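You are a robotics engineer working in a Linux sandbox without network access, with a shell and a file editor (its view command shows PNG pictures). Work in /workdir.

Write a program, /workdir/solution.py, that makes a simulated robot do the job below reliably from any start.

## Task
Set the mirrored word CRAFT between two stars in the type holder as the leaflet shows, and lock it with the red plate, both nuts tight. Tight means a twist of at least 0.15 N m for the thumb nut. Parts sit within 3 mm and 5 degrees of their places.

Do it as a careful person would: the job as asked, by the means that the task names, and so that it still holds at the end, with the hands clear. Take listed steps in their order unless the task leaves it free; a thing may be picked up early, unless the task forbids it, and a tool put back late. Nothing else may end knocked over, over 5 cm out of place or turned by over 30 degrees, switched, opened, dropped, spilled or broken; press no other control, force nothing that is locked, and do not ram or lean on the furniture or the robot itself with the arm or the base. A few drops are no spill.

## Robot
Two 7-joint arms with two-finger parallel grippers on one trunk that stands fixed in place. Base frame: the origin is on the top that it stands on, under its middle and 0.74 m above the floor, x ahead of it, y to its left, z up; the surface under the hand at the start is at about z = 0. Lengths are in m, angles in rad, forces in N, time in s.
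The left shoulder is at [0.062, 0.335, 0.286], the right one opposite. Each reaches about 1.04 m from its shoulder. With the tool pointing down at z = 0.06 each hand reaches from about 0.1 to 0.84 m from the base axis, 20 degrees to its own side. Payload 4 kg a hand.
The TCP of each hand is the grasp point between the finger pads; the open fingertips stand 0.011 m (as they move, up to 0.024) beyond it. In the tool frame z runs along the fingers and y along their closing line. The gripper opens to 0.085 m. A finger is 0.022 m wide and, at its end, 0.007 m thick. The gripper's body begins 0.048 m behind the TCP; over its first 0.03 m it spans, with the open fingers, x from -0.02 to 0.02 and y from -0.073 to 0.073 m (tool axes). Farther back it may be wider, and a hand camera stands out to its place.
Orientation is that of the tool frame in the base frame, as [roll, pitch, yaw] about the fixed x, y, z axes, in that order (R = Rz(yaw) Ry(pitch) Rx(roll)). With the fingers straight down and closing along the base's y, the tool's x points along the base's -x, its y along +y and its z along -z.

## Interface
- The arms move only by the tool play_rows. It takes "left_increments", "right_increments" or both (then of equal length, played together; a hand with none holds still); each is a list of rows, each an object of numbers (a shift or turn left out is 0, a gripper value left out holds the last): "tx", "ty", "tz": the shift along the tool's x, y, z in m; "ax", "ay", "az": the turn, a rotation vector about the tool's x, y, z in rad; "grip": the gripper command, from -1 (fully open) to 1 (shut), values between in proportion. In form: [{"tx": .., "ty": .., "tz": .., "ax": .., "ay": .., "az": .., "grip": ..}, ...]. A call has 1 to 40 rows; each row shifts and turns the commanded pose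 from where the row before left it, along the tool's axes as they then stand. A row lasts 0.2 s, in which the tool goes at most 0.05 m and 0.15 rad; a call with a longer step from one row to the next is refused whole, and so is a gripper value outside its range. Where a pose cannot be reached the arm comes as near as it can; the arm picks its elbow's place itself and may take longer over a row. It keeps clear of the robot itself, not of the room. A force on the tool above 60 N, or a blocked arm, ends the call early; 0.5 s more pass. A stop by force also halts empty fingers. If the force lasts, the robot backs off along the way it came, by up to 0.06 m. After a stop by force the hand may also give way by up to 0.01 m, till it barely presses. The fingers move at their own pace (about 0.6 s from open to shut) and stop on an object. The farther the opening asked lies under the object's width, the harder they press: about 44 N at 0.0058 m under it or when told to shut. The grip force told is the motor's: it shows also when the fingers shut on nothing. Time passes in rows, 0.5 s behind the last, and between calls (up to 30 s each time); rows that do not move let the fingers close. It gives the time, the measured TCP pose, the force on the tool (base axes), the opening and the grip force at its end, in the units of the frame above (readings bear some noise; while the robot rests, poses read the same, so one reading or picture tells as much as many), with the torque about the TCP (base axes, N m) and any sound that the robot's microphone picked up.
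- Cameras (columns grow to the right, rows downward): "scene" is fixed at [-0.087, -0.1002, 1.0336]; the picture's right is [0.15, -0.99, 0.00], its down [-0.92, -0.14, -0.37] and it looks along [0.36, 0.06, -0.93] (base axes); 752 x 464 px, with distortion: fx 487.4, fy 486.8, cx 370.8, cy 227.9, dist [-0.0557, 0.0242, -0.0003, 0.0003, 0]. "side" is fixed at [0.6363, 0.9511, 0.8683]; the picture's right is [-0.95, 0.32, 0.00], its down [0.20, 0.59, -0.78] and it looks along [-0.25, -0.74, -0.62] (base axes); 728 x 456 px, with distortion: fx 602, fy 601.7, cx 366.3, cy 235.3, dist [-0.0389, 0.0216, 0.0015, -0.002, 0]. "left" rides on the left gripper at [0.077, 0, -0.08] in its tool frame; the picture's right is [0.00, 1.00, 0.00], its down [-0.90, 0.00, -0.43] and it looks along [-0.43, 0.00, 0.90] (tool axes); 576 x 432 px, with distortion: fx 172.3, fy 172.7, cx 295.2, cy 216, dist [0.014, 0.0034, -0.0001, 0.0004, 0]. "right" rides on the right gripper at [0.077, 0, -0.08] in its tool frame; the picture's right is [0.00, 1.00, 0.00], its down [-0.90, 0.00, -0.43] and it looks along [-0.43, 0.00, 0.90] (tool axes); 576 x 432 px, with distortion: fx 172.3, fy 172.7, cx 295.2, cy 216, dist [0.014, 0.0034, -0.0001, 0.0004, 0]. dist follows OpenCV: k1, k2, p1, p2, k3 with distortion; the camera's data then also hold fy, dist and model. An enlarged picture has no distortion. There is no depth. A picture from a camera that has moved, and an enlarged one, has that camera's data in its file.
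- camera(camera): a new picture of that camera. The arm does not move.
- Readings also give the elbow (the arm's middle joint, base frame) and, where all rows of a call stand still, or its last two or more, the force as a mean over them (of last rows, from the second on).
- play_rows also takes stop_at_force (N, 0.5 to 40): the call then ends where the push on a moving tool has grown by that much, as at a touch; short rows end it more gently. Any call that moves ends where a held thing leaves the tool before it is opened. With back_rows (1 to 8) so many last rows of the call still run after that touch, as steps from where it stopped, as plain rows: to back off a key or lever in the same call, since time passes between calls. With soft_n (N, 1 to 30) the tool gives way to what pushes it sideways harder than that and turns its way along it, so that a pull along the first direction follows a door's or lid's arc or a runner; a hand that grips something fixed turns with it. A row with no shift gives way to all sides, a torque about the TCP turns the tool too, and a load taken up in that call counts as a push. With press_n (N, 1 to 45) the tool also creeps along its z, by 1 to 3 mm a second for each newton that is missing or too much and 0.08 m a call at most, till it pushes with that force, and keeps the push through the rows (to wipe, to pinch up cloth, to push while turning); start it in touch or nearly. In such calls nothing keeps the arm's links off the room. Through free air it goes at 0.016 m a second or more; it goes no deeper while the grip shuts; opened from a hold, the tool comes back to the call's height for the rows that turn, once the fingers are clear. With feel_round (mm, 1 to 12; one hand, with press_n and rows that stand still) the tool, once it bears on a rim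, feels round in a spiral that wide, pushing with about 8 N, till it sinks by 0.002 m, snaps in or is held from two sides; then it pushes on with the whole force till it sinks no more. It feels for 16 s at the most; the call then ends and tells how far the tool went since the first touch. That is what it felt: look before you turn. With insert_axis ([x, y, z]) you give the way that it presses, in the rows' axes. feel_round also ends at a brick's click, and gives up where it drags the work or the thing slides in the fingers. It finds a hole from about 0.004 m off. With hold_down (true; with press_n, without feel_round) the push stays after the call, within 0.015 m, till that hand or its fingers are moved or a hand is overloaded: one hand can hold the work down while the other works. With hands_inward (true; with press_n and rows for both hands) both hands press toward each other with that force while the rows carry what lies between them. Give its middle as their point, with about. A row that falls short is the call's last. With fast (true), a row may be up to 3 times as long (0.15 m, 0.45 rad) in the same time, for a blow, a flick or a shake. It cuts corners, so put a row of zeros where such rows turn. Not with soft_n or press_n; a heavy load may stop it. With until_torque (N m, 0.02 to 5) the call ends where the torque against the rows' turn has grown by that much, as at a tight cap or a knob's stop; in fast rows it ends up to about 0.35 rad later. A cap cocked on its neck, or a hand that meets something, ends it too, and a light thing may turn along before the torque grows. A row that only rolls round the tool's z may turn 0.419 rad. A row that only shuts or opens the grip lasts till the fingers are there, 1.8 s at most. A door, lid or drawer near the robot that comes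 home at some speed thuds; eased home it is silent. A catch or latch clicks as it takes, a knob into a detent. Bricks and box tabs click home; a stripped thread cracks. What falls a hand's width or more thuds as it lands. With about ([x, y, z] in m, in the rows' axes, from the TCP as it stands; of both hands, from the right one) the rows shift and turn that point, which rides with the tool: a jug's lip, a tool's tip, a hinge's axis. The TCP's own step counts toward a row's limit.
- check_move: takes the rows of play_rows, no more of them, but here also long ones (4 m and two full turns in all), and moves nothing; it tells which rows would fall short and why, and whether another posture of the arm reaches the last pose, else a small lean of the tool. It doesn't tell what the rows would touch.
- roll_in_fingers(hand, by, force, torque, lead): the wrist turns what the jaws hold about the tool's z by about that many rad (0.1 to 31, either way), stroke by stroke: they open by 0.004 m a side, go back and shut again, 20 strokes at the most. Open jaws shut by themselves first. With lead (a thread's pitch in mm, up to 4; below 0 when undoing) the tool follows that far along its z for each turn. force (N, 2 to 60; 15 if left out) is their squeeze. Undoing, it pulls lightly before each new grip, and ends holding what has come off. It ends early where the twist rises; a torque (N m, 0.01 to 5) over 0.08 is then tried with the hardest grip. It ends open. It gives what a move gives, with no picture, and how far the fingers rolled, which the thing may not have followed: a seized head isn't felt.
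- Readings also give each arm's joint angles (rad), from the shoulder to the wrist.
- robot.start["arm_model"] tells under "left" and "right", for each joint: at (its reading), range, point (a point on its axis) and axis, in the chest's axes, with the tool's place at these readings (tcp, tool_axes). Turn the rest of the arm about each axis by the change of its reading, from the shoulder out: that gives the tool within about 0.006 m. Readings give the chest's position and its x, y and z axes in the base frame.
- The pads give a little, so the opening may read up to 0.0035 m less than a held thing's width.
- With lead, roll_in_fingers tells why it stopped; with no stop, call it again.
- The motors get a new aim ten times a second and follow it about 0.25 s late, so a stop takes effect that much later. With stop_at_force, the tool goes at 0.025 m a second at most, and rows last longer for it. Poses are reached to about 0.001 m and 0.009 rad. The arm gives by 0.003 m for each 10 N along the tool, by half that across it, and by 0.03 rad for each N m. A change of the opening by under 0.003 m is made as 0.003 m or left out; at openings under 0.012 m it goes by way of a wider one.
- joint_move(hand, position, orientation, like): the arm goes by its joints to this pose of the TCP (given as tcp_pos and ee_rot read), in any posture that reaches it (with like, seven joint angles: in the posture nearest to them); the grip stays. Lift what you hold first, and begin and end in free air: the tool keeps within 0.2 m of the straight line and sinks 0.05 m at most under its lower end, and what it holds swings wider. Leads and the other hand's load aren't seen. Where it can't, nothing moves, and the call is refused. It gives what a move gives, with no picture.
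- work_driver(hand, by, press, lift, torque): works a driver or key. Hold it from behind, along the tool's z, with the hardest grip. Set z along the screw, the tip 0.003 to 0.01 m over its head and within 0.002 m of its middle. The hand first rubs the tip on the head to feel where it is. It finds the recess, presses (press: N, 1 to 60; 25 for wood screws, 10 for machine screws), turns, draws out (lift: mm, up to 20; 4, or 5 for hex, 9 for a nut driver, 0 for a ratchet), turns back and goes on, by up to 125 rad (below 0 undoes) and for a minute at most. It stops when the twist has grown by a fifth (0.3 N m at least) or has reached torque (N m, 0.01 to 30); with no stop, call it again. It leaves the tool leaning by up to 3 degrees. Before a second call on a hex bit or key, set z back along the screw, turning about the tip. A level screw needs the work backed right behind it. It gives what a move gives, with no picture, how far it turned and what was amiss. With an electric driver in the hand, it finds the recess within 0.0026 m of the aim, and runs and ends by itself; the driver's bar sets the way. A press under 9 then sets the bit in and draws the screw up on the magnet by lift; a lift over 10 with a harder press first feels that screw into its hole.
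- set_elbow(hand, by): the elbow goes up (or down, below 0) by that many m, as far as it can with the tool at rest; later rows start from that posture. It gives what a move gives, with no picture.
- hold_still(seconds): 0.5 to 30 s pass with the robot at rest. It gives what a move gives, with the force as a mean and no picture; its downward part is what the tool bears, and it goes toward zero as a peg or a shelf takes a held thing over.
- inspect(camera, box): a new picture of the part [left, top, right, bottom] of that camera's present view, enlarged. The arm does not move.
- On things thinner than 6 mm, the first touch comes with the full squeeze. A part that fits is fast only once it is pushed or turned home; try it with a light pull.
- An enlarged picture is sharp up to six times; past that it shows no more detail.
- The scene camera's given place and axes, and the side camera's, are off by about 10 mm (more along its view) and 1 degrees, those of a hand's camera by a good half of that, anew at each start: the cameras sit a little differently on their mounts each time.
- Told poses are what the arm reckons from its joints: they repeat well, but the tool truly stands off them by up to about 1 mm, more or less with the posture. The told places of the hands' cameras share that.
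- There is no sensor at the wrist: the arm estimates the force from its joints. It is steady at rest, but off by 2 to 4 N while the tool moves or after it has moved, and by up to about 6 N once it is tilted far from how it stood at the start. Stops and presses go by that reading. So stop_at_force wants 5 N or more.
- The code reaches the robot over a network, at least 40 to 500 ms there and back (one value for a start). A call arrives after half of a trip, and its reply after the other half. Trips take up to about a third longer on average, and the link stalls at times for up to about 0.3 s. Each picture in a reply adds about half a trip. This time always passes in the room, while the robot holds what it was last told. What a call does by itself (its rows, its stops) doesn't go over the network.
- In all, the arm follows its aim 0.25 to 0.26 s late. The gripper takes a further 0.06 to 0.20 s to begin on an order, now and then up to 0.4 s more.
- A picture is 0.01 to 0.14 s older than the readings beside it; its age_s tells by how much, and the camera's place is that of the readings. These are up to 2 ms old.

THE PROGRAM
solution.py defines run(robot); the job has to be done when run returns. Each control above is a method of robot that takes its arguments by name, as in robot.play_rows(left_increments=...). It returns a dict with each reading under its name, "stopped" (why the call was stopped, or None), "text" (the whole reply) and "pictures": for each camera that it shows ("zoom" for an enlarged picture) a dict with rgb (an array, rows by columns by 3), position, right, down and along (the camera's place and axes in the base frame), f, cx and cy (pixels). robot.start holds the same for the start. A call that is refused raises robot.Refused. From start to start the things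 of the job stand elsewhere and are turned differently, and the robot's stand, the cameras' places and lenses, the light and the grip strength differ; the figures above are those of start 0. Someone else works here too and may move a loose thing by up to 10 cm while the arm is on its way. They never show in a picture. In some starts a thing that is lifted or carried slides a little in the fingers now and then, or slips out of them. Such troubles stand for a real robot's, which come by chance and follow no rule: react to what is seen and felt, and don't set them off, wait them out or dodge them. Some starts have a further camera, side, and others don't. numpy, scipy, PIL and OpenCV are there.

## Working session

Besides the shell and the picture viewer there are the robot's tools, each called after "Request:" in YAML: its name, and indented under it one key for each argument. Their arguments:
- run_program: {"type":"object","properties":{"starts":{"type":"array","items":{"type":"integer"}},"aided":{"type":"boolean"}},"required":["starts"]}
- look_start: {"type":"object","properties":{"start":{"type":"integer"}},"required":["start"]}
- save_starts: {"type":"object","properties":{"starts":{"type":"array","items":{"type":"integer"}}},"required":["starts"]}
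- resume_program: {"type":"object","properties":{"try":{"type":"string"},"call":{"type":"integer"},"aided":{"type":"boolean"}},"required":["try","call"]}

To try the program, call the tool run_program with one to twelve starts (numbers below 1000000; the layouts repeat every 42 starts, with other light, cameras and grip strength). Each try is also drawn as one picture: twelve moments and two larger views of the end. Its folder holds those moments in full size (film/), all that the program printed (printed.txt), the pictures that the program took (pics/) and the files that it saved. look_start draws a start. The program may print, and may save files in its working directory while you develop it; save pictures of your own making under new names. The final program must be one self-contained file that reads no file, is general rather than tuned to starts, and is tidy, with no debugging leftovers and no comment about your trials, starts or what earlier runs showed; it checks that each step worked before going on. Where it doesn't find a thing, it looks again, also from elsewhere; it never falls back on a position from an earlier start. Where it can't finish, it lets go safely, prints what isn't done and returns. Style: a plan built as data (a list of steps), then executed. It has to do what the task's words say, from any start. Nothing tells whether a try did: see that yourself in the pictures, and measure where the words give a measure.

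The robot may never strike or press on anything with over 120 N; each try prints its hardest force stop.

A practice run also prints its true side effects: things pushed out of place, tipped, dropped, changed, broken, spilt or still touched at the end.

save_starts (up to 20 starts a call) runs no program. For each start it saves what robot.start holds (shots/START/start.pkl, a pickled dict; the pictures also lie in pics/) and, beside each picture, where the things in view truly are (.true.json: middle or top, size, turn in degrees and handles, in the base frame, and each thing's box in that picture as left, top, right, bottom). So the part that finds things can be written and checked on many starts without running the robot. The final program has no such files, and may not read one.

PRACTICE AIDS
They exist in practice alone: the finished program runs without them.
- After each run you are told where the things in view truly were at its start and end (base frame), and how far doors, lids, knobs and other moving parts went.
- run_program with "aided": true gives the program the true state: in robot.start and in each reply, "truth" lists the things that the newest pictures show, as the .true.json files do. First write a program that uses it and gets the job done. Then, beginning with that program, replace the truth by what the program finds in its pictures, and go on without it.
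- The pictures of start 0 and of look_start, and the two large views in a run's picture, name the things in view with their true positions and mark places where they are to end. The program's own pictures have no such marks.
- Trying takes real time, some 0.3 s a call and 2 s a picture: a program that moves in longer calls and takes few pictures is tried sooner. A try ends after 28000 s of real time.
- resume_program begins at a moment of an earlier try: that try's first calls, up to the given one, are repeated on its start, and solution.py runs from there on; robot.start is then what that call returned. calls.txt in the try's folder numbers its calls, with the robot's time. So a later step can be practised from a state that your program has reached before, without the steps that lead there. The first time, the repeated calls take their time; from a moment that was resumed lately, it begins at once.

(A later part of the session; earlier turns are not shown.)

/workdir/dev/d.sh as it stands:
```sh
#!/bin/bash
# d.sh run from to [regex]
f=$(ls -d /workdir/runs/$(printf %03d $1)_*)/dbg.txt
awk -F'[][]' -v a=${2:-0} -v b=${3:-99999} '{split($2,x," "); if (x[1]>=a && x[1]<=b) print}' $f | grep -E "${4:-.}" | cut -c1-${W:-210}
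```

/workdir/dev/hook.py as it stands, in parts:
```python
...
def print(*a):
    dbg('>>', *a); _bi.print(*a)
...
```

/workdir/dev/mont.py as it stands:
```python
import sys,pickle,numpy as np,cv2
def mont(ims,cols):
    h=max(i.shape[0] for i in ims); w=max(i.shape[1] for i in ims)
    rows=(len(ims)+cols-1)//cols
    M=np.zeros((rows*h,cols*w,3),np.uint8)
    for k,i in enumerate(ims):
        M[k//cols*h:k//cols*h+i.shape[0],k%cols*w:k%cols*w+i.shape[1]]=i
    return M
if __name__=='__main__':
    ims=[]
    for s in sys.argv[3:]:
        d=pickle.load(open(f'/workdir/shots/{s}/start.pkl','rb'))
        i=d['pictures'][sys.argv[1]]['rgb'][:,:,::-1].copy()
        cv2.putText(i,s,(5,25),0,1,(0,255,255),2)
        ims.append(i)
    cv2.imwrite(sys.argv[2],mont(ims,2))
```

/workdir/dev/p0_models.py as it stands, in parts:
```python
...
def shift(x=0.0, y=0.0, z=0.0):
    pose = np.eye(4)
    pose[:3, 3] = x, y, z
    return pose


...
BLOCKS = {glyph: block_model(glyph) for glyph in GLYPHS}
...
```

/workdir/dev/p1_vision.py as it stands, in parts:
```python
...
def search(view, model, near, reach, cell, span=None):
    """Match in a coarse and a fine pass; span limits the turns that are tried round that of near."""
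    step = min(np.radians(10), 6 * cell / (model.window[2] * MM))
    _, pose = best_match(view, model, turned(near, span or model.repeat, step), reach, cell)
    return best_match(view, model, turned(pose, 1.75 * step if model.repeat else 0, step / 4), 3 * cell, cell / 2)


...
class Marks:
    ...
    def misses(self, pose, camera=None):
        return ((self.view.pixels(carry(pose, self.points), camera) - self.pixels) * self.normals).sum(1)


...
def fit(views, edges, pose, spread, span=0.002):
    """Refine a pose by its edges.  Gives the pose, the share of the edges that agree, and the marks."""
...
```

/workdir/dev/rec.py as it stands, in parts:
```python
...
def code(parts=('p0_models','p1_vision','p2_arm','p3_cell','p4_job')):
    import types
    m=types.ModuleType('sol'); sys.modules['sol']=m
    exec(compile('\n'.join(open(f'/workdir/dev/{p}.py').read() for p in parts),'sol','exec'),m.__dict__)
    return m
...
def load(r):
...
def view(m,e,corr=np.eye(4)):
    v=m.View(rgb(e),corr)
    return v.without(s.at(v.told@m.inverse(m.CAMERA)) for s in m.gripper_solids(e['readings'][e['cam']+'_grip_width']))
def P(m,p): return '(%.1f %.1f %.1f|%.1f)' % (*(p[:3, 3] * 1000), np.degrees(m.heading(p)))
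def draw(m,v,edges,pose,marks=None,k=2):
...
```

```bash
cd /workdir; dev/d.sh 13 147 234 'travel|straight' | cut -c1-170; python3 - <<'E'
import pickle
st,log=pickle.load(open('/workdir/runs/013_start0/log.pkl','rb'))
for s in('left','right'):
    for j in st['arm_model'][s]['joints'] if 'joints' in st['arm_model'][s] else st['arm_model'][s]: print(j)
    print({k:v for k,v in st['arm_model'][s].items() if k!='joints'})
print(log[205][2]['text'])
print(log[204][2]['left_elbow'],log[204][2]['left_joint angles'])
E
```

```text
[149  59 192.8] travel right (246.5 -565.0 340.0|-51.6) err [2.02 -2.38 0.40|-1.6 -5.0 -6.0] j [ 0.39 -0.12  1.19  1.79  0.11  1.4  -0.12] 
[151  59 199.3] travel left (377.4 -83.1 97.0|-143.0) err [-0.15 -0.11 0.78|-5.6 -2.0 0.5] j [ 0.9   0.72 -0.03  1.52  0.03  0.9   1.56] (3.7s)
[154  60 203.2] travel left (299.6 -41.7 232.0|-57.0) err [-0.42 -0.24 -0.12|-3.6 3.0 -2.5] j [ 1.24  0.39  0.35  1.64 -0.15  1.13  0.14] 
[157  61 205.3] travel left (279.5 -10.6 92.0|-57.0) err [-0.95 -0.62 0.58|-3.6 -0.0 0.5] j [ 1.2   0.53  0.29  1.96 -0.24  0.68  0.24] 
[160  62 207.8] travel left (321.4 -75.2 92.0|-57.0) err [-0.86 0.51 0.08|-3.6 2.0 0.5] j [ 1.18  0.66  0.28  1.7  -0.24  0.82  0.21] 
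[163  63 211.7] travel left (305.7 -129.6 97.0|28.9) err [-0.75 -0.52 -0.42|-1.6 5.0 5.5] j [ 1.49  0.8   0.7   1.55 -0.57  1.   -1.12] 
[167  64 216.0] travel left (335.4 32.1 85.9|11.3) err [0.34 0.51 0.23|3.6 -4.0 -0.3] j [ 1.25  0.6   0.62  1.97 -0.51  0.74 -0.53] 
[169  65 218.5] straight False (336.1 32.4 59.9|11.2) err [-0.28 0.77 0.73|3.6 -4.0 -2.9] F [-1.7, -2.0, 0.8] 
[170  65 220.4] straight False (336.1 32.4 35.9|11.2) err [0.03 0.22 0.03|3.6 -4.0 -2.9] F [-1.3, -2.7, -1.5] 
[172  65 223.6] straight False (336.3 32.3 85.9|11.2) err [-0.57 0.02 -0.29|-0.2 2.2 2.8] F [-1.1, -2.7, -2.0] 
[174  65 230.5] travel left (360.8 -70.7 110.0|-172.8) err [0.45 0.70 0.80|1.6 -2.0 -0.5] j [ 0.76  0.68 -0.27  1.59  0.21  0.9   1.91] (5.8s)
[177  66 233.8] travel left (351.2 109.1 110.0|-138.6) err [-0.12 0.93 0.10|6.6 -2.0 0.1] j [ 0.55  0.43 -0.13  2.06  0.09  0.65  1.69] 
[180  67 240.5] travel left (421.1 60.8 85.9|41.4) err [0.05 -0.50 -0.20|-2.0 3.0 1.6] j [ 1.12  0.7   0.74  1.82 -0.61  0.86 -0.81] (5.2s)
[181  67 243.6] straight False (421.1 60.8 41.9|41.4) err [-0.22 -0.20 0.30|-2.0 3.0 3.6] F [-0.4, -2.2, -1.3] 
[182  67 245.7] straight False (421.1 60.8 34.9|41.4) err [-0.06 -0.07 -0.90|-0.0 2.0 3.6] F [-2.3, -0.2, 0.0] 
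[184  67 248.4] straight False (421.0 60.9 84.9|41.3) err [-0.19 -0.41 -0.39|-0.0 1.0 3.8] F [0.2, -1.6, 0.3] 
[187  67 253.1] travel left (400.0 180.0 340.0|91.7) err [0.79 0.22 0.00|3.6 -0.0 -1.0] j [ 1.4   0.28  1.31  1.62 -0.28  1.46 -1.67] 
[191  69 261.3] travel left (246.5 565.0 340.0|51.6) err [-0.01 1.43 0.80|1.6 -0.0 -1.0] j [ 0.66 -0.28  1.27  1.8   0.27  1.43 -0.34] 
[193  69 265.0] travel right (400.0 -180.0 340.0|-91.7) err [1.17 -1.13 0.00|-3.6 -2.0 -0.0] j [ 1.04  0.17  0.77  1.61 -0.12  1.42 -1.86] 
[197  71 271.9] travel right (246.5 -565.0 340.0|-51.6) err [0.77 -1.45 0.40|-0.6 -2.0 -3.0] j [ 0.41 -0.13  1.19  1.8   0.13  1.4  -0.15] 
[200  71 278.0] travel left (420.7 60.7 85.9|41.4) err [-0.61 0.83 0.13|3.6 -4.0 0.1] j [ 3.06 -0.96  1.97  1.82  1.    1.11 -2.2 ] 
[202  72 280.4] straight False (421.9 60.4 59.9|41.1) err [-0.30 -0.33 -0.37|3.6 -4.0 -4.1] F [-1.0, 0.2, 0.5] 
[203  72 282.5] straight False (421.9 60.4 35.9|41.1) err [-0.73 -0.30 -1.27|-1.6 2.0 3.9] F [1.3, -2.4, 0.9] 
[205  72 285.7] straight False (421.8 60.3 86.4|41.0) err [-0.20 0.11 -0.03|-2.8 1.0 -0.1] F [-1.6, -1.8, -2.7] 
[211  72 292.8] travel left (419.3 59.3 86.5|-139.0) err [-0.49 0.24 0.20|2.2 -4.0 -2.6] j [ 3.02 -1.36  1.48  1.83  1.34  1.6   0.7 ] (5.1s)
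[212  72 295.7] straight False (419.3 59.3 42.5|-139.0) err [0.03 0.55 0.80|2.2 -4.0 -4.6] F [-0.3, -1.2, -0.8] 
[213  72 297.8] straight False (419.3 59.3 35.5|-139.0) err [-0.40 0.44 -0.60|-2.0 5.0 -4.6] F [1.4, -2.0, 0.3] 
[215  72 300.5] straight False (419.3 59.6 85.6|-138.9) err [-0.22 0.59 -0.03|0.4 1.0 1.2] F [-0.3, -1.5, -0.5] 
[219  72 305.1] travel left (419.1 59.9 85.9|-138.5) err [-0.73 0.19 0.53|-0.4 0.0 -0.1] j [ 3.01 -1.36  1.49  1.84  1.34  1.59  0.7 ] 
[221  73 307.6] straight False (419.2 59.5 59.9|-139.0) err [0.22 -0.41 0.13|0.6 -0.0 -0.4] F [0.1, -2.4, 0.8] 
[222  73 309.5] straight False (419.2 59.5 35.9|-139.0) err [0.44 -0.21 -0.07|0.6 -2.0 -0.4] F [-0.6, -1.1, -0.5] 
[224  73 312.7] straight False (419.1 59.4 86.0|-139.0) err [0.16 -0.19 0.19|0.8 1.0 -2.2] F [1.5, 0.0, -1.5] 
[230  73 319.8] travel left (421.0 60.9 86.1|41.1) err [0.41 0.29 0.30|-2.0 0.0 -1.4] j [ 3.03 -1.04  1.85  1.83  1.1   1.2  -2.27] (5.0s)
[231  73 322.8] straight False (421.0 60.9 42.1|41.1) err [-0.23 0.26 0.70|-2.0 -2.0 1.6] F [-0.7, -1.8, -1.6] 
[232  73 324.9] straight False (421.0 60.9 35.1|41.1) err [0.27 0.30 -1.10|-2.0 -0.0 0.6] F [-1.1, 0.7, 1.2] 
[234  73 327.5] straight False (421.2 60.9 85.3|41.1) err [0.15 -0.28 0.80|-3.0 -0.0 0.3] F [-1.0, -1.9, -1.8] 
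at
range
point
axis
slides
tcp
tool_axes
{'at': [0.3358, 0.64333, -0.4002, 0.99868, 0.23597, 1.54008, 2.47313], 'range': [[-3.05433, 3.05433], [-2.19911, 2.19911], [-3.05433, 3.05433], [0.03491, 2.53073], [-3.05433, 3.05433], [-2.04204, 2.04204], [-3.05433, 3.05433]], 'point': [[0.06, 0.33, -0.1283], [0.0618, 0.3351, 0.0], [0.183, 0.2995, 0.1684], [0.2983, 0.2531, 0.3382], [0.4579, 0.1189, 0.3332], [0.5408, 0.053, 0.3299], [0.5406, 0.0529, 0.1624]], 'axis': [[0.0, 0.0, -1.0], [0.3295, 0.9442, 0.0], [0.5663, -0.1976, 0.8001], [0.5977, 0.7669, -0.2337], [0.7837, -0.6204, -0.0313], [0.6207, 0.7841, 0.0001], [-0.0003, 0.0004, -1.0]], 'slides': [False, False, False, False, False, False, False], 'tcp': [0.5406, 0.053, 0.0204], 'tool_axes': [[-1.0, 0.0012, 0.0003], [0.0012, 1.0, 0.0004], [-0.0003, 0.0004, -1.0]]}
at
range
point
axis
slides
tcp
tool_axes
{'at': [0.53564, 0.30631, 1.07093, 1.60553, -0.2721, 1.39207, -2.57646], 'range': [[-3.05433, 3.05433], [-2.19911, 2.19911], [-3.05433, 3.05433], [0.03491, 2.53073], [-3.05433, 3.05433], [-2.04204, 2.04204], [-3.05433, 3.05433]], 'point': [[0.06, -0.33, -0.1283], [0.0627, -0.3346, 0.0], [0.1205, -0.3077, 0.2006], [0.1781, -0.27, 0.3995], [0.3544, -0.3744, 0.3608], [0.4426, -0.43, 0.342], [0.4427, -0.4299, 0.1746]], 'axis': [[0.0, 0.0, 1.0], [-0.5104, 0.8599, 0.0], [-0.2593, -0.1539, -0.9535], [0.4749, 0.8393, -0.2646], [-0.8315, 0.5264, 0.1776], [0.5349, 0.8449, -0.0002], [-0.0001, 0.0003, 1.0]], 'slides': [False, False, False, False, False, False, False], 'tcp': [0.4427, -0.4299, 0.0325], 'tool_axes': [[-1.0, -0.0008, 0.0], [-0.0008, 1.0, -0.0003], [0.0001, -0.0003, -1.0]]}
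left hand would fall short: row 3, 4, 5, 6, 7, 8, 9, 10, 11, 12, 13, 14, 15 (row 3: joint 1 at its end (1 is at the shoulder); short by 0.005 m and 0.087 rad; another posture of the arm reaches the last pose)
[0.4179, 0.3551, 0.5061] [3.033, -1.037, 1.857, 1.831, 1.094, 1.196, -2.267]
```

```bash
cd /workdir; cat > dev/t2.py <<'E'
import sys; sys.path.insert(0,'/workdir/dev')
from rec import *
from mont import mont
m=code(); st,E=load(13)
ims=[]
for i,xy in ((14,(.1769,.0122)),(18,(.1822,-.0153))):
    v=view(m,E[i]); B=m.BLOCKS['C']
    s,p=m.search(v,B,m.shift(*xy),0.026,0.001); q,sup,mk=m.fit([v],B.edges,p,m.FLAT)
    print(s,P(m,p),sup,P(m,q),mk[0].misses(q)*1000)
    im=draw(m,v,B.edges,q,mk[0],3); ims.append(im)
for i in (64,65,66):
    ims.append(cv2.resize(draw(m,view(m,E[i]),B.edges[:1],np.eye(4),None,1),None,fx=1.5,fy=1.5))
ims=[cv2.resize(i,(864,648)) for i in ims]
cv2.imwrite('v/a.png',mont(ims,3))
E
python3 dev/t2.py
```

```text
0.9149093331390225 (170.5 0.6 0.0|-130.0) 0.8863636363636364 (170.3 0.3 -0.5|-128.9) [ 0.03  0.03  0.06 -0.23 -0.13 -0.22 -0.13 -0.13 -0.12 -0.1  -0.12 -0.05 -0.26 -0.26 -0.29 -0.28  0.    0.07  0.04  0.09 -0.05 -0.05  0.12  0.28  0.16  0.03  0.06 -0.02  0.16  0.19  0.26 -0.02 -0.28
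 -0.2   0.12  0.18  0.2   0.34  0.46  0.49  0.58  0.57  0.67  0.73]
0.8319495824480418 (173.2 -1.9 0.0|-127.5) 1.0 (172.9 -1.7 -0.4|-128.2) [ 0.03  0.11  0.22 -0.07 -0.08 -0.04 -0.06  0.03  0.05 -0.07 -0.06  0.01 -0.08 -0.05 -0.17 -0.09 -0.11  0.17  0.2   0.3   0.09 -0.01  0.05  0.01 -0.    0.1   0.06  0.03  0.05 -0.21 -0.01  0.06  0.05
  0.09  0.03 -0.   -0.01 -0.    0.03  0.1   0.08  0.3   0.28  0.25]
```

View /workdir/v/a.png

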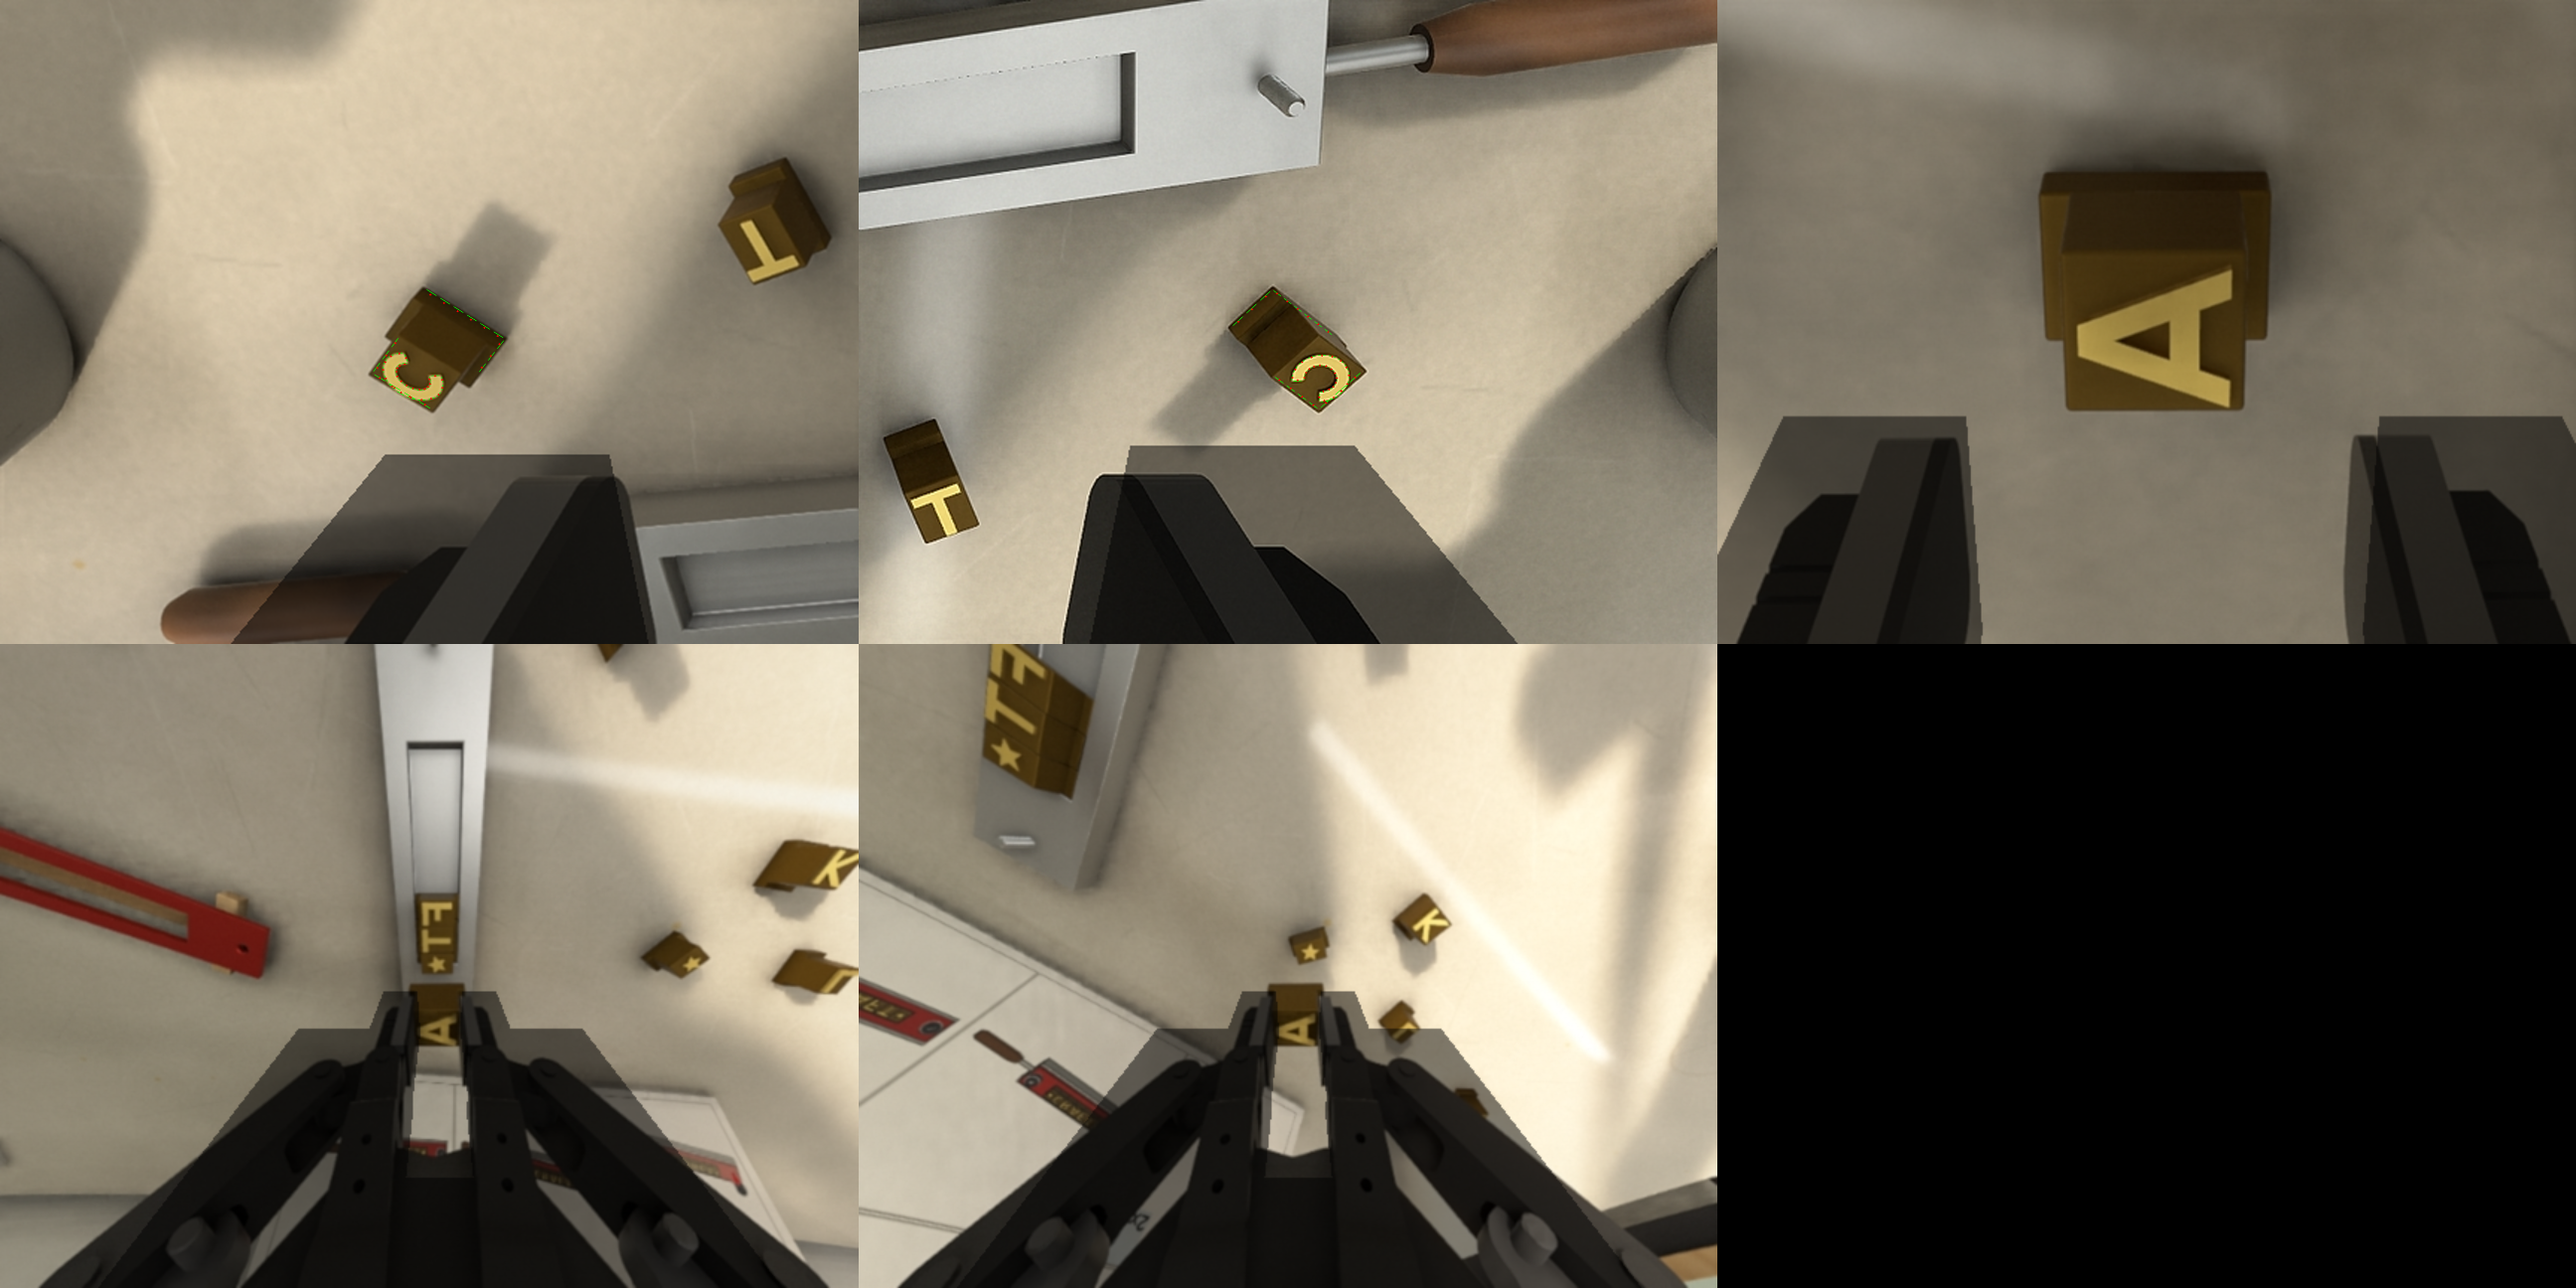

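```bash
cd /workdir; ls dev runs; wc -l dev/p*.py; cat dev/p0_models.py
```

```text
dev:
build.sh
cal1.py
d.sh
e1.py
e2.py
e3.py
e4.py
hook.py
m.py
meas.py
mont.py
p0_models.py
p1_vision.py
p2_arm.py
p3_cell.py
p4_job.py
rec.py
summ.py
t1.py
t2.py
t3.py
t_avg.py
t_mask.py
t_wide.py
x1.py
xlib.py

runs:
002_start1
005_start0
006_start0
007_start0
008_start0
009_start0
010_start0
011_start0
012_start0
013_start0
  244 dev/p0_models.py
  224 dev/p1_vision.py
  265 dev/p2_arm.py
  308 dev/p3_cell.py
  331 dev/p4_job.py
 1372 total
"""Set the mirrored word CRAFT between two stars in the type holder and lock it with plate and nuts.

The job is the list of steps in PLAN at the end of this file.  Things are found by matching their
look in the pictures, and are then measured by fitting their edges in enlarged hand-camera pictures.
Poses are 4 x 4 matrices in the base frame; lengths are in m, except in the models, which are in mm.
"""
from copy import copy
from dataclasses import dataclass, field, replace
from itertools import product

import cv2
import numpy as np
from scipy.spatial.transform import Rotation

MM = 0.001
WORD = "*CRAFT*"


# ---------------------------------------------------------------- poses

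def shift(x=0.0, y=0.0, z=0.0):
    pose = np.eye(4)
    pose[:3, 3] = x, y, z
    return pose


def turn(x=0.0, y=0.0, z=0.0):
    pose = np.eye(4)
    pose[:3, :3] = Rotation.from_rotvec([x, y, z]).as_matrix()
    return pose


def nudge(step):
    """The pose given by three shifts and a rotation vector."""
    return shift(*step[:3]) @ turn(*step[3:6])


def step_between(a, b):
    """The shifts and the rotation vector, in a's axes, that lead from a to b."""
    change = inverse(a) @ b
    return np.r_[change[:3, 3], Rotation.from_matrix(change[:3, :3]).as_rotvec()]


def inverse(pose):
    return np.linalg.inv(pose)


def carry(pose, points):
    return np.asarray(points) @ pose[:3, :3].T + pose[:3, 3]


def heading(pose):
    """The turn of a pose about the vertical, read from its y axis, which a tilt leaves level."""
    return np.arctan2(-pose[0, 1], pose[1, 1])


def upright(pose, z):
    """The pose laid flat at height z."""
    return shift(pose[0, 3], pose[1, 3], z) @ turn(z=heading(pose))


def apart(a, b):
    """The level distance between two poses."""
    return np.hypot(*(a[:2, 3] - b[:2, 3]))


def wrap(angle):
    return (angle + np.pi) % (2 * np.pi) - np.pi


# ---------------------------------------------------------------- what the things are like (mm)

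TABLE, BROWN, GOLD, RED = (186, 176, 154), (90, 64, 22), (215, 180, 85), (145, 35, 27)
STEEL, SHADE, WOOD, BLACK = (168, 165, 158), (135, 133, 128), (128, 92, 68), (36, 36, 38)
LIGHTNESS, REDNESS, YELLOWNESS = np.array([(0.33, 0.34, 0.33), (2, -2, 0), (1, 1, -2)])     # of log R, G and B
PLAIN, COLOURFUL = (LIGHTNESS, REDNESS, YELLOWNESS), (LIGHTNESS, 1.5 * REDNESS, 1.5 * YELLOWNESS)
GILT = (0.5 * LIGHTNESS, 0.2 * REDNESS, LIGHTNESS + 0.7 * YELLOWNESS)      # gold stands out from brown and table
ALWAYS, FACING, AVERTED = 0, 1, -1      # when an edge shows, by how the face under it is turned to the camera

GLYPHS = {      # outlines as they stand mirrored on the blocks, holes after the outer line
    "*": [[(r * np.sin(k * np.pi / 5), r * np.cos(k * np.pi / 5)) for k, r in enumerate((6.63, 2.99) * 5)]],
    "C": [[(-1.23, 8.98), (-4.1, 7.97), (-6.16, 6.1), (-3.82, 3.5), (-2.29, 4.91), (-0.82, 5.4), (0.67, 5.24),
           (2.03, 4.44), (3.18, 2.95), (3.8, 1.03), (3.8, -1.03), (3.18, -2.95), (2.03, -4.44), (0.67, -5.24),
           (-0.82, -5.4), (-2.29, -4.91), (-3.82, -3.5), (-6.16, -6.1), (-4.1, -7.97), (-1.23, -8.98),
           (1.78, -8.66), (4.39, -7.14), (6.33, -4.65), (7.33, -1.6), (7.33, 1.6), (6.33, 4.65), (4.39, 7.14),
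           (1.78, 8.66)]],
    "R": [[(7.93, 9.11), (-0.92, 9.0), (-2.31, 8.83), (-3.62, 8.41), (-4.82, 7.72), (-5.86, 6.76), (-6.58, 5.62),
           (-7.0, 4.29), (-7.03, 2.86), (-6.64, 1.49), (-5.92, 0.33), (-4.85, -0.72), (-3.05, -1.69),
           (-7.87, -9.11), (-3.71, -9.11), (0.95, -1.97), (4.41, -1.97), (4.41, -9.11), (7.93, -9.11)],
          [(-3.5, 3.82), (-3.17, 4.45), (-2.55, 4.99), (-1.48, 5.45), (4.41, 5.45), (4.41, 1.55), (-1.47, 1.55),
           (-2.66, 2.07), (-3.21, 2.64), (-3.47, 3.14)]],
    "A": [[(-2.06, 9.08), (-9.39, -9.08), (-5.6, -9.08), (-4.1, -5.35), (4.1, -5.35), (5.6, -9.08), (9.39, -9.08),
           (2.06, 9.08)], [(0, 4.87), (2.7, -1.85), (-2.7, -1.85)]],
    "F": [[(-7.05, 9.03), (-7.05, 5.5), (3.34, 5.5), (3.34, 1.36), (-3.88, 1.36), (-3.88, -2.15), (3.34, -2.15),
           (3.34, -9.03), (6.85, -9.03), (6.85, 9.03)]],
    "T": [[(-7.6, 9.05), (-7.6, 5.5), (-1.78, 5.5), (-1.78, -9.05), (1.78, -9.05), (1.78, 5.5), (7.6, 5.5),
           (7.6, 9.05)]],
    "K": [[(-8.75, 9.08), (2.19, 0), (-8.75, -9.08), (-3.28, -9.08), (4.74, -2.4), (4.74, -9.08), (8.23, -9.08),
           (8.23, 9.08), (4.74, 9.08), (4.74, 2.4), (-3.28, 9.08)]],
    "L": [[(6.06, 9.05), (2.57, 9.05), (2.57, -5.49), (-6.1, -5.49), (-6.1, -9.05), (6.06, -9.05)]],
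}
BLOCK_WIDTH = {"*": 16, "C": 19, "R": 20, "A": 22, "F": 17, "T": 18, "K": 21, "L": 15}
BLOCK_BODY, BLOCK_FOOT, FOOT_TOP, BODY_TOP, GLYPH_TOP = 22, 30, 8, 26.7, 28
ROUNDING = 1.05         # the radius of a block's edges
SLOT_LENGTH, SLOT_WIDTH, SLOT_FLOOR, HOLDER_TOP = 132, 31.4, 12, 20
STUD_X, STUD_TOP = 102, 38
PLATE_WIDTH, PLATE_THICK, REST_TOP = 44, 6, 12
NUT_WIDTH, NUT_HOLE, NUT_TOP = 24, 6.6, 12
LEAFLET_SLOPE = np.radians(60)


def rectangle(length, width, x=0, y=0):
    return np.array([(-1, -1), (1, -1), (1, 1), (-1, 1)]) * (length / 2, width / 2) + (x, y)


def circle(diameter, x=0, y=0, corners=20):
    angles = np.arange(corners) * 2 * np.pi / corners
    return np.c_[np.cos(angles), np.sin(angles)] * diameter / 2 + (x, y)


def stroke(start, end, width):
    start, end = np.array(start, float), np.array(end, float)
    side = (end - start)[::-1] * (-1, 1) * width / 2 / np.linalg.norm(end - start)
    return np.array([start - side, end - side, end + side, start + side])


def rim(corners, z, contrast=(0, 0, 0), shows=ALWAYS, piece=3.0, hole=False, radius=0.0):
    """Cut an outline into pieces, one row each: middle, half span, outward normal, contrast, when it shows, radius.

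    The contrast is the colour of the material less that of what lies beside it, or zero if that varies.
    A rounded edge is given by its axis and its radius.
    """
    corners = np.array(corners, float)
    following = np.roll(corners, -1, 0)
    clockwise = np.sum(corners[:, 0] * following[:, 1] - corners[:, 1] * following[:, 0]) < 0
    outward = -1 if clockwise != hole else 1
    contrast = np.array(contrast) / max(np.linalg.norm(contrast), 1)
    rows = []
    for a, b in zip(corners, following):
        length = np.linalg.norm(b - a)
        count = max(1, round(length / piece))
        normal = outward * np.array([b[1] - a[1], a[0] - b[0], 0]) / length
        for k in range(count):
            middle, span = a + (b - a) * (k + 0.5) / count, (b - a) * 0.35 / count
            rows.append([*np.r_[middle, z, span, 0] * MM, *normal, *contrast, shows, radius * MM])
    return np.array(rows)


@dataclass
class Solid:
    """A box with rounded edges: the pose of its middle, the half sizes of its core, the radius round that."""
    pose: np.ndarray
    half: np.ndarray
    radius: float = 0.0

    def at(self, pose):
        return Solid(pose @ self.pose, self.half, self.radius)

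    def corners(self):
        return carry(self.pose, np.array(list(product((-1, 1), repeat=3))) * (self.half + self.radius))

    def distance(self, points):
        beyond = np.abs((points - self.pose[:3, 3]) @ self.pose[:3, :3]) - self.half
        return np.linalg.norm(np.maximum(beyond, 0), axis=-1) + np.minimum(beyond.max(-1), 0) - self.radius


def cuboid(xs, ys, zs, radius=0):
    """The solid that spans these ranges (mm)."""
    low, high = np.array([xs, ys, zs], float).T * MM
    return Solid(shift(*(low + high) / 2), np.abs(high - low) / 2 - radius * MM, radius * MM)


@dataclass(eq=False)
class Model:
    """A kind of thing, in a frame at the middle of its underside."""
    name: str
    window: tuple           # middle x, height, length and width of the plane patch in which its look is given
    paint: list             # layers of (outlines, colour) on the table's colour
    solids: list = field(default_factory=list)
    edges: np.ndarray = None
    repeat: float = 2 * np.pi       # the turn after which it looks the same again
    slope: float = 0.0
    mix: tuple = PLAIN              # the tones by which it is told


def block_model(glyph):
    width = BLOCK_WIDTH[glyph]
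    dark = np.subtract(BROWN, TABLE)
    edges = [rim(line, GLYPH_TOP, np.subtract(GOLD, BROWN), hole=k > 0) for k, line in enumerate(GLYPHS[glyph])]
    edges += [rim(rectangle(width - 2 * ROUNDING, depth - 2 * ROUNDING), z, dark, shows, 5, radius=ROUNDING)
              for depth, z, shows in ((BLOCK_BODY, BODY_TOP - ROUNDING, AVERTED), (BLOCK_FOOT, ROUNDING, FACING))]
    across = (-width / 2, width / 2)
    return Model(glyph, (0, GLYPH_TOP, width - 2, BLOCK_BODY - 2),
                 [([rectangle(width + 1, BLOCK_FOOT)], BROWN), (GLYPHS[glyph], GOLD)],
                 [cuboid(across, (-BLOCK_BODY / 2, BLOCK_BODY / 2), (0, GLYPH_TOP)),
                  cuboid(across, (-BLOCK_FOOT / 2, BLOCK_FOOT / 2), (0, FOOT_TOP))], np.vstack(edges), mix=GILT)


BLOCKS = {glyph: block_model(glyph) for glyph in GLYPHS}
SPOT = Model(
    "small thing", (0, 18, 48, 48), [([circle(29)], BROWN), ([circle(14)], (140, 108, 48))],
    [cuboid((-15, 15), (-15, 15), (0, 30))], repeat=0)
HOLDER = Model(
    "holder", (60, HOLDER_TOP, 384, 84),
    [([rectangle(248, 68), rectangle(126, 30, 184)], (160, 153, 136)), ([rectangle(236, 56)], STEEL),
     ([rectangle(36, 6, 135)], STEEL), ([rectangle(SLOT_LENGTH, SLOT_WIDTH)], SHADE),
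     ([rectangle(SLOT_LENGTH - 4, SLOT_WIDTH - 4)], STEEL), ([rectangle(92, 20, 193)], WOOD)],
    [cuboid((-118, 118), (-28, 28), (0, HOLDER_TOP)), cuboid((118, 241), (-11, 11), (0, 22)),
     *(cuboid((x - 3, x + 3), (-3, 3), (0, STUD_TOP)) for x in (-STUD_X, STUD_X))],
    np.vstack([rim(rectangle(235.6, 55.9), HOLDER_TOP, piece=8),
               rim(rectangle(SLOT_LENGTH, SLOT_WIDTH), HOLDER_TOP, (1, 1, 1), FACING, 8, hole=True)]),
    mix=COLOURFUL)
PLATE_LINES = [rectangle(232, PLATE_WIDTH), rectangle(SLOT_LENGTH, 23.5)]
PLATE = Model(
    "plate", (0, PLATE_THICK, 260, 72), [(PLATE_LINES, RED)],
    [cuboid((-116, 116), (-PLATE_WIDTH / 2, PLATE_WIDTH / 2), (0, PLATE_THICK))],
    np.vstack([rim(line, z, (1, -2, -1), shows, 8, hole=k > 0) for k, line in enumerate(PLATE_LINES)
               for z, shows in ((PLATE_THICK, AVERTED), (0, FACING))]), repeat=np.pi)
REST = Model(
    "plate rest", (0, REST_TOP, 184, 64), [],
    [cuboid((-92, 92), (-10, 10), (0, REST_TOP)), *(cuboid((x - 7, x + 7), (-32, 32), (0, REST_TOP)) for x in (-85, 85))])
NUT = Model(
    "nut", (0, 6, 44, 44), [([circle(27)], BLACK)], [cuboid((-12, 12), (-12, 12), (0, NUT_TOP))],
    np.vstack([rim(circle(NUT_WIDTH), NUT_TOP, (-1, -1, -1), AVERTED, 4),
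               rim(circle(NUT_WIDTH), 0, (-1, -1, -1), FACING, 4),
               rim(circle(NUT_HOLE, corners=10), NUT_TOP, (1, 1, 1), hole=True)]),
    repeat=0)
LEAFLET = Model(
    "leaflet", (0, 132, 412, 292),
    [([rectangle(430, 310)], (215, 210, 198)),
     ([stroke((-196, 134), (8, 134), 17), stroke((70, -22), (198, -22), 13), stroke((-38, 113), (64, 113), 10),
       stroke((-194, 46), (-113, 31), 21)], (140, 137, 128)),
     ([stroke((-49, 38), (50, 20), 23), stroke((75, 39), (157, 25), 16), stroke((165, 24), (197, 20), 8),
       stroke((-106, -106), (-75, -111), 8)], (172, 166, 150)),
     ([stroke((-195, -90), (-115, -104), 22)], (170, 135, 118)),
     ([stroke((77, 54), (156, 41), 14), stroke((-26, 38), (27, 32), 9)], (150, 70, 65)),
     ([stroke((-60, -74), (20, -88), 20), stroke((73, -88), (155, -88), 19)], (95, 52, 44)),
     ([stroke((-105, 29), (-74, 25), 8), stroke((-26, 49), (28, 41), 13), stroke((29, -91), (60, -94), 8),
       stroke((163, -88), (197, -88), 8)], (80, 62, 44)),
     ([rectangle(9, 20, x, y) for x, y in ((-194, 105), (-58, 104), (76, 105), (-194, -26))], (85, 83, 78)),
     ([circle(24, -83, -27)], (52, 52, 50))],
    [Solid(shift(z=0.132) @ turn(x=LEAFLET_SLOPE), np.array([0.21, 0.153, 0.004])),
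     cuboid((-210, 210), (-76, 117), (0, 10)), cuboid((-210, 210), (20, 90), (0, 160))], slope=LEAFLET_SLOPE)
WALL = cuboid((-2000, 2000), (190, 1000), (0, 2000))        # behind the leaflet, in the leaflet's frame
```

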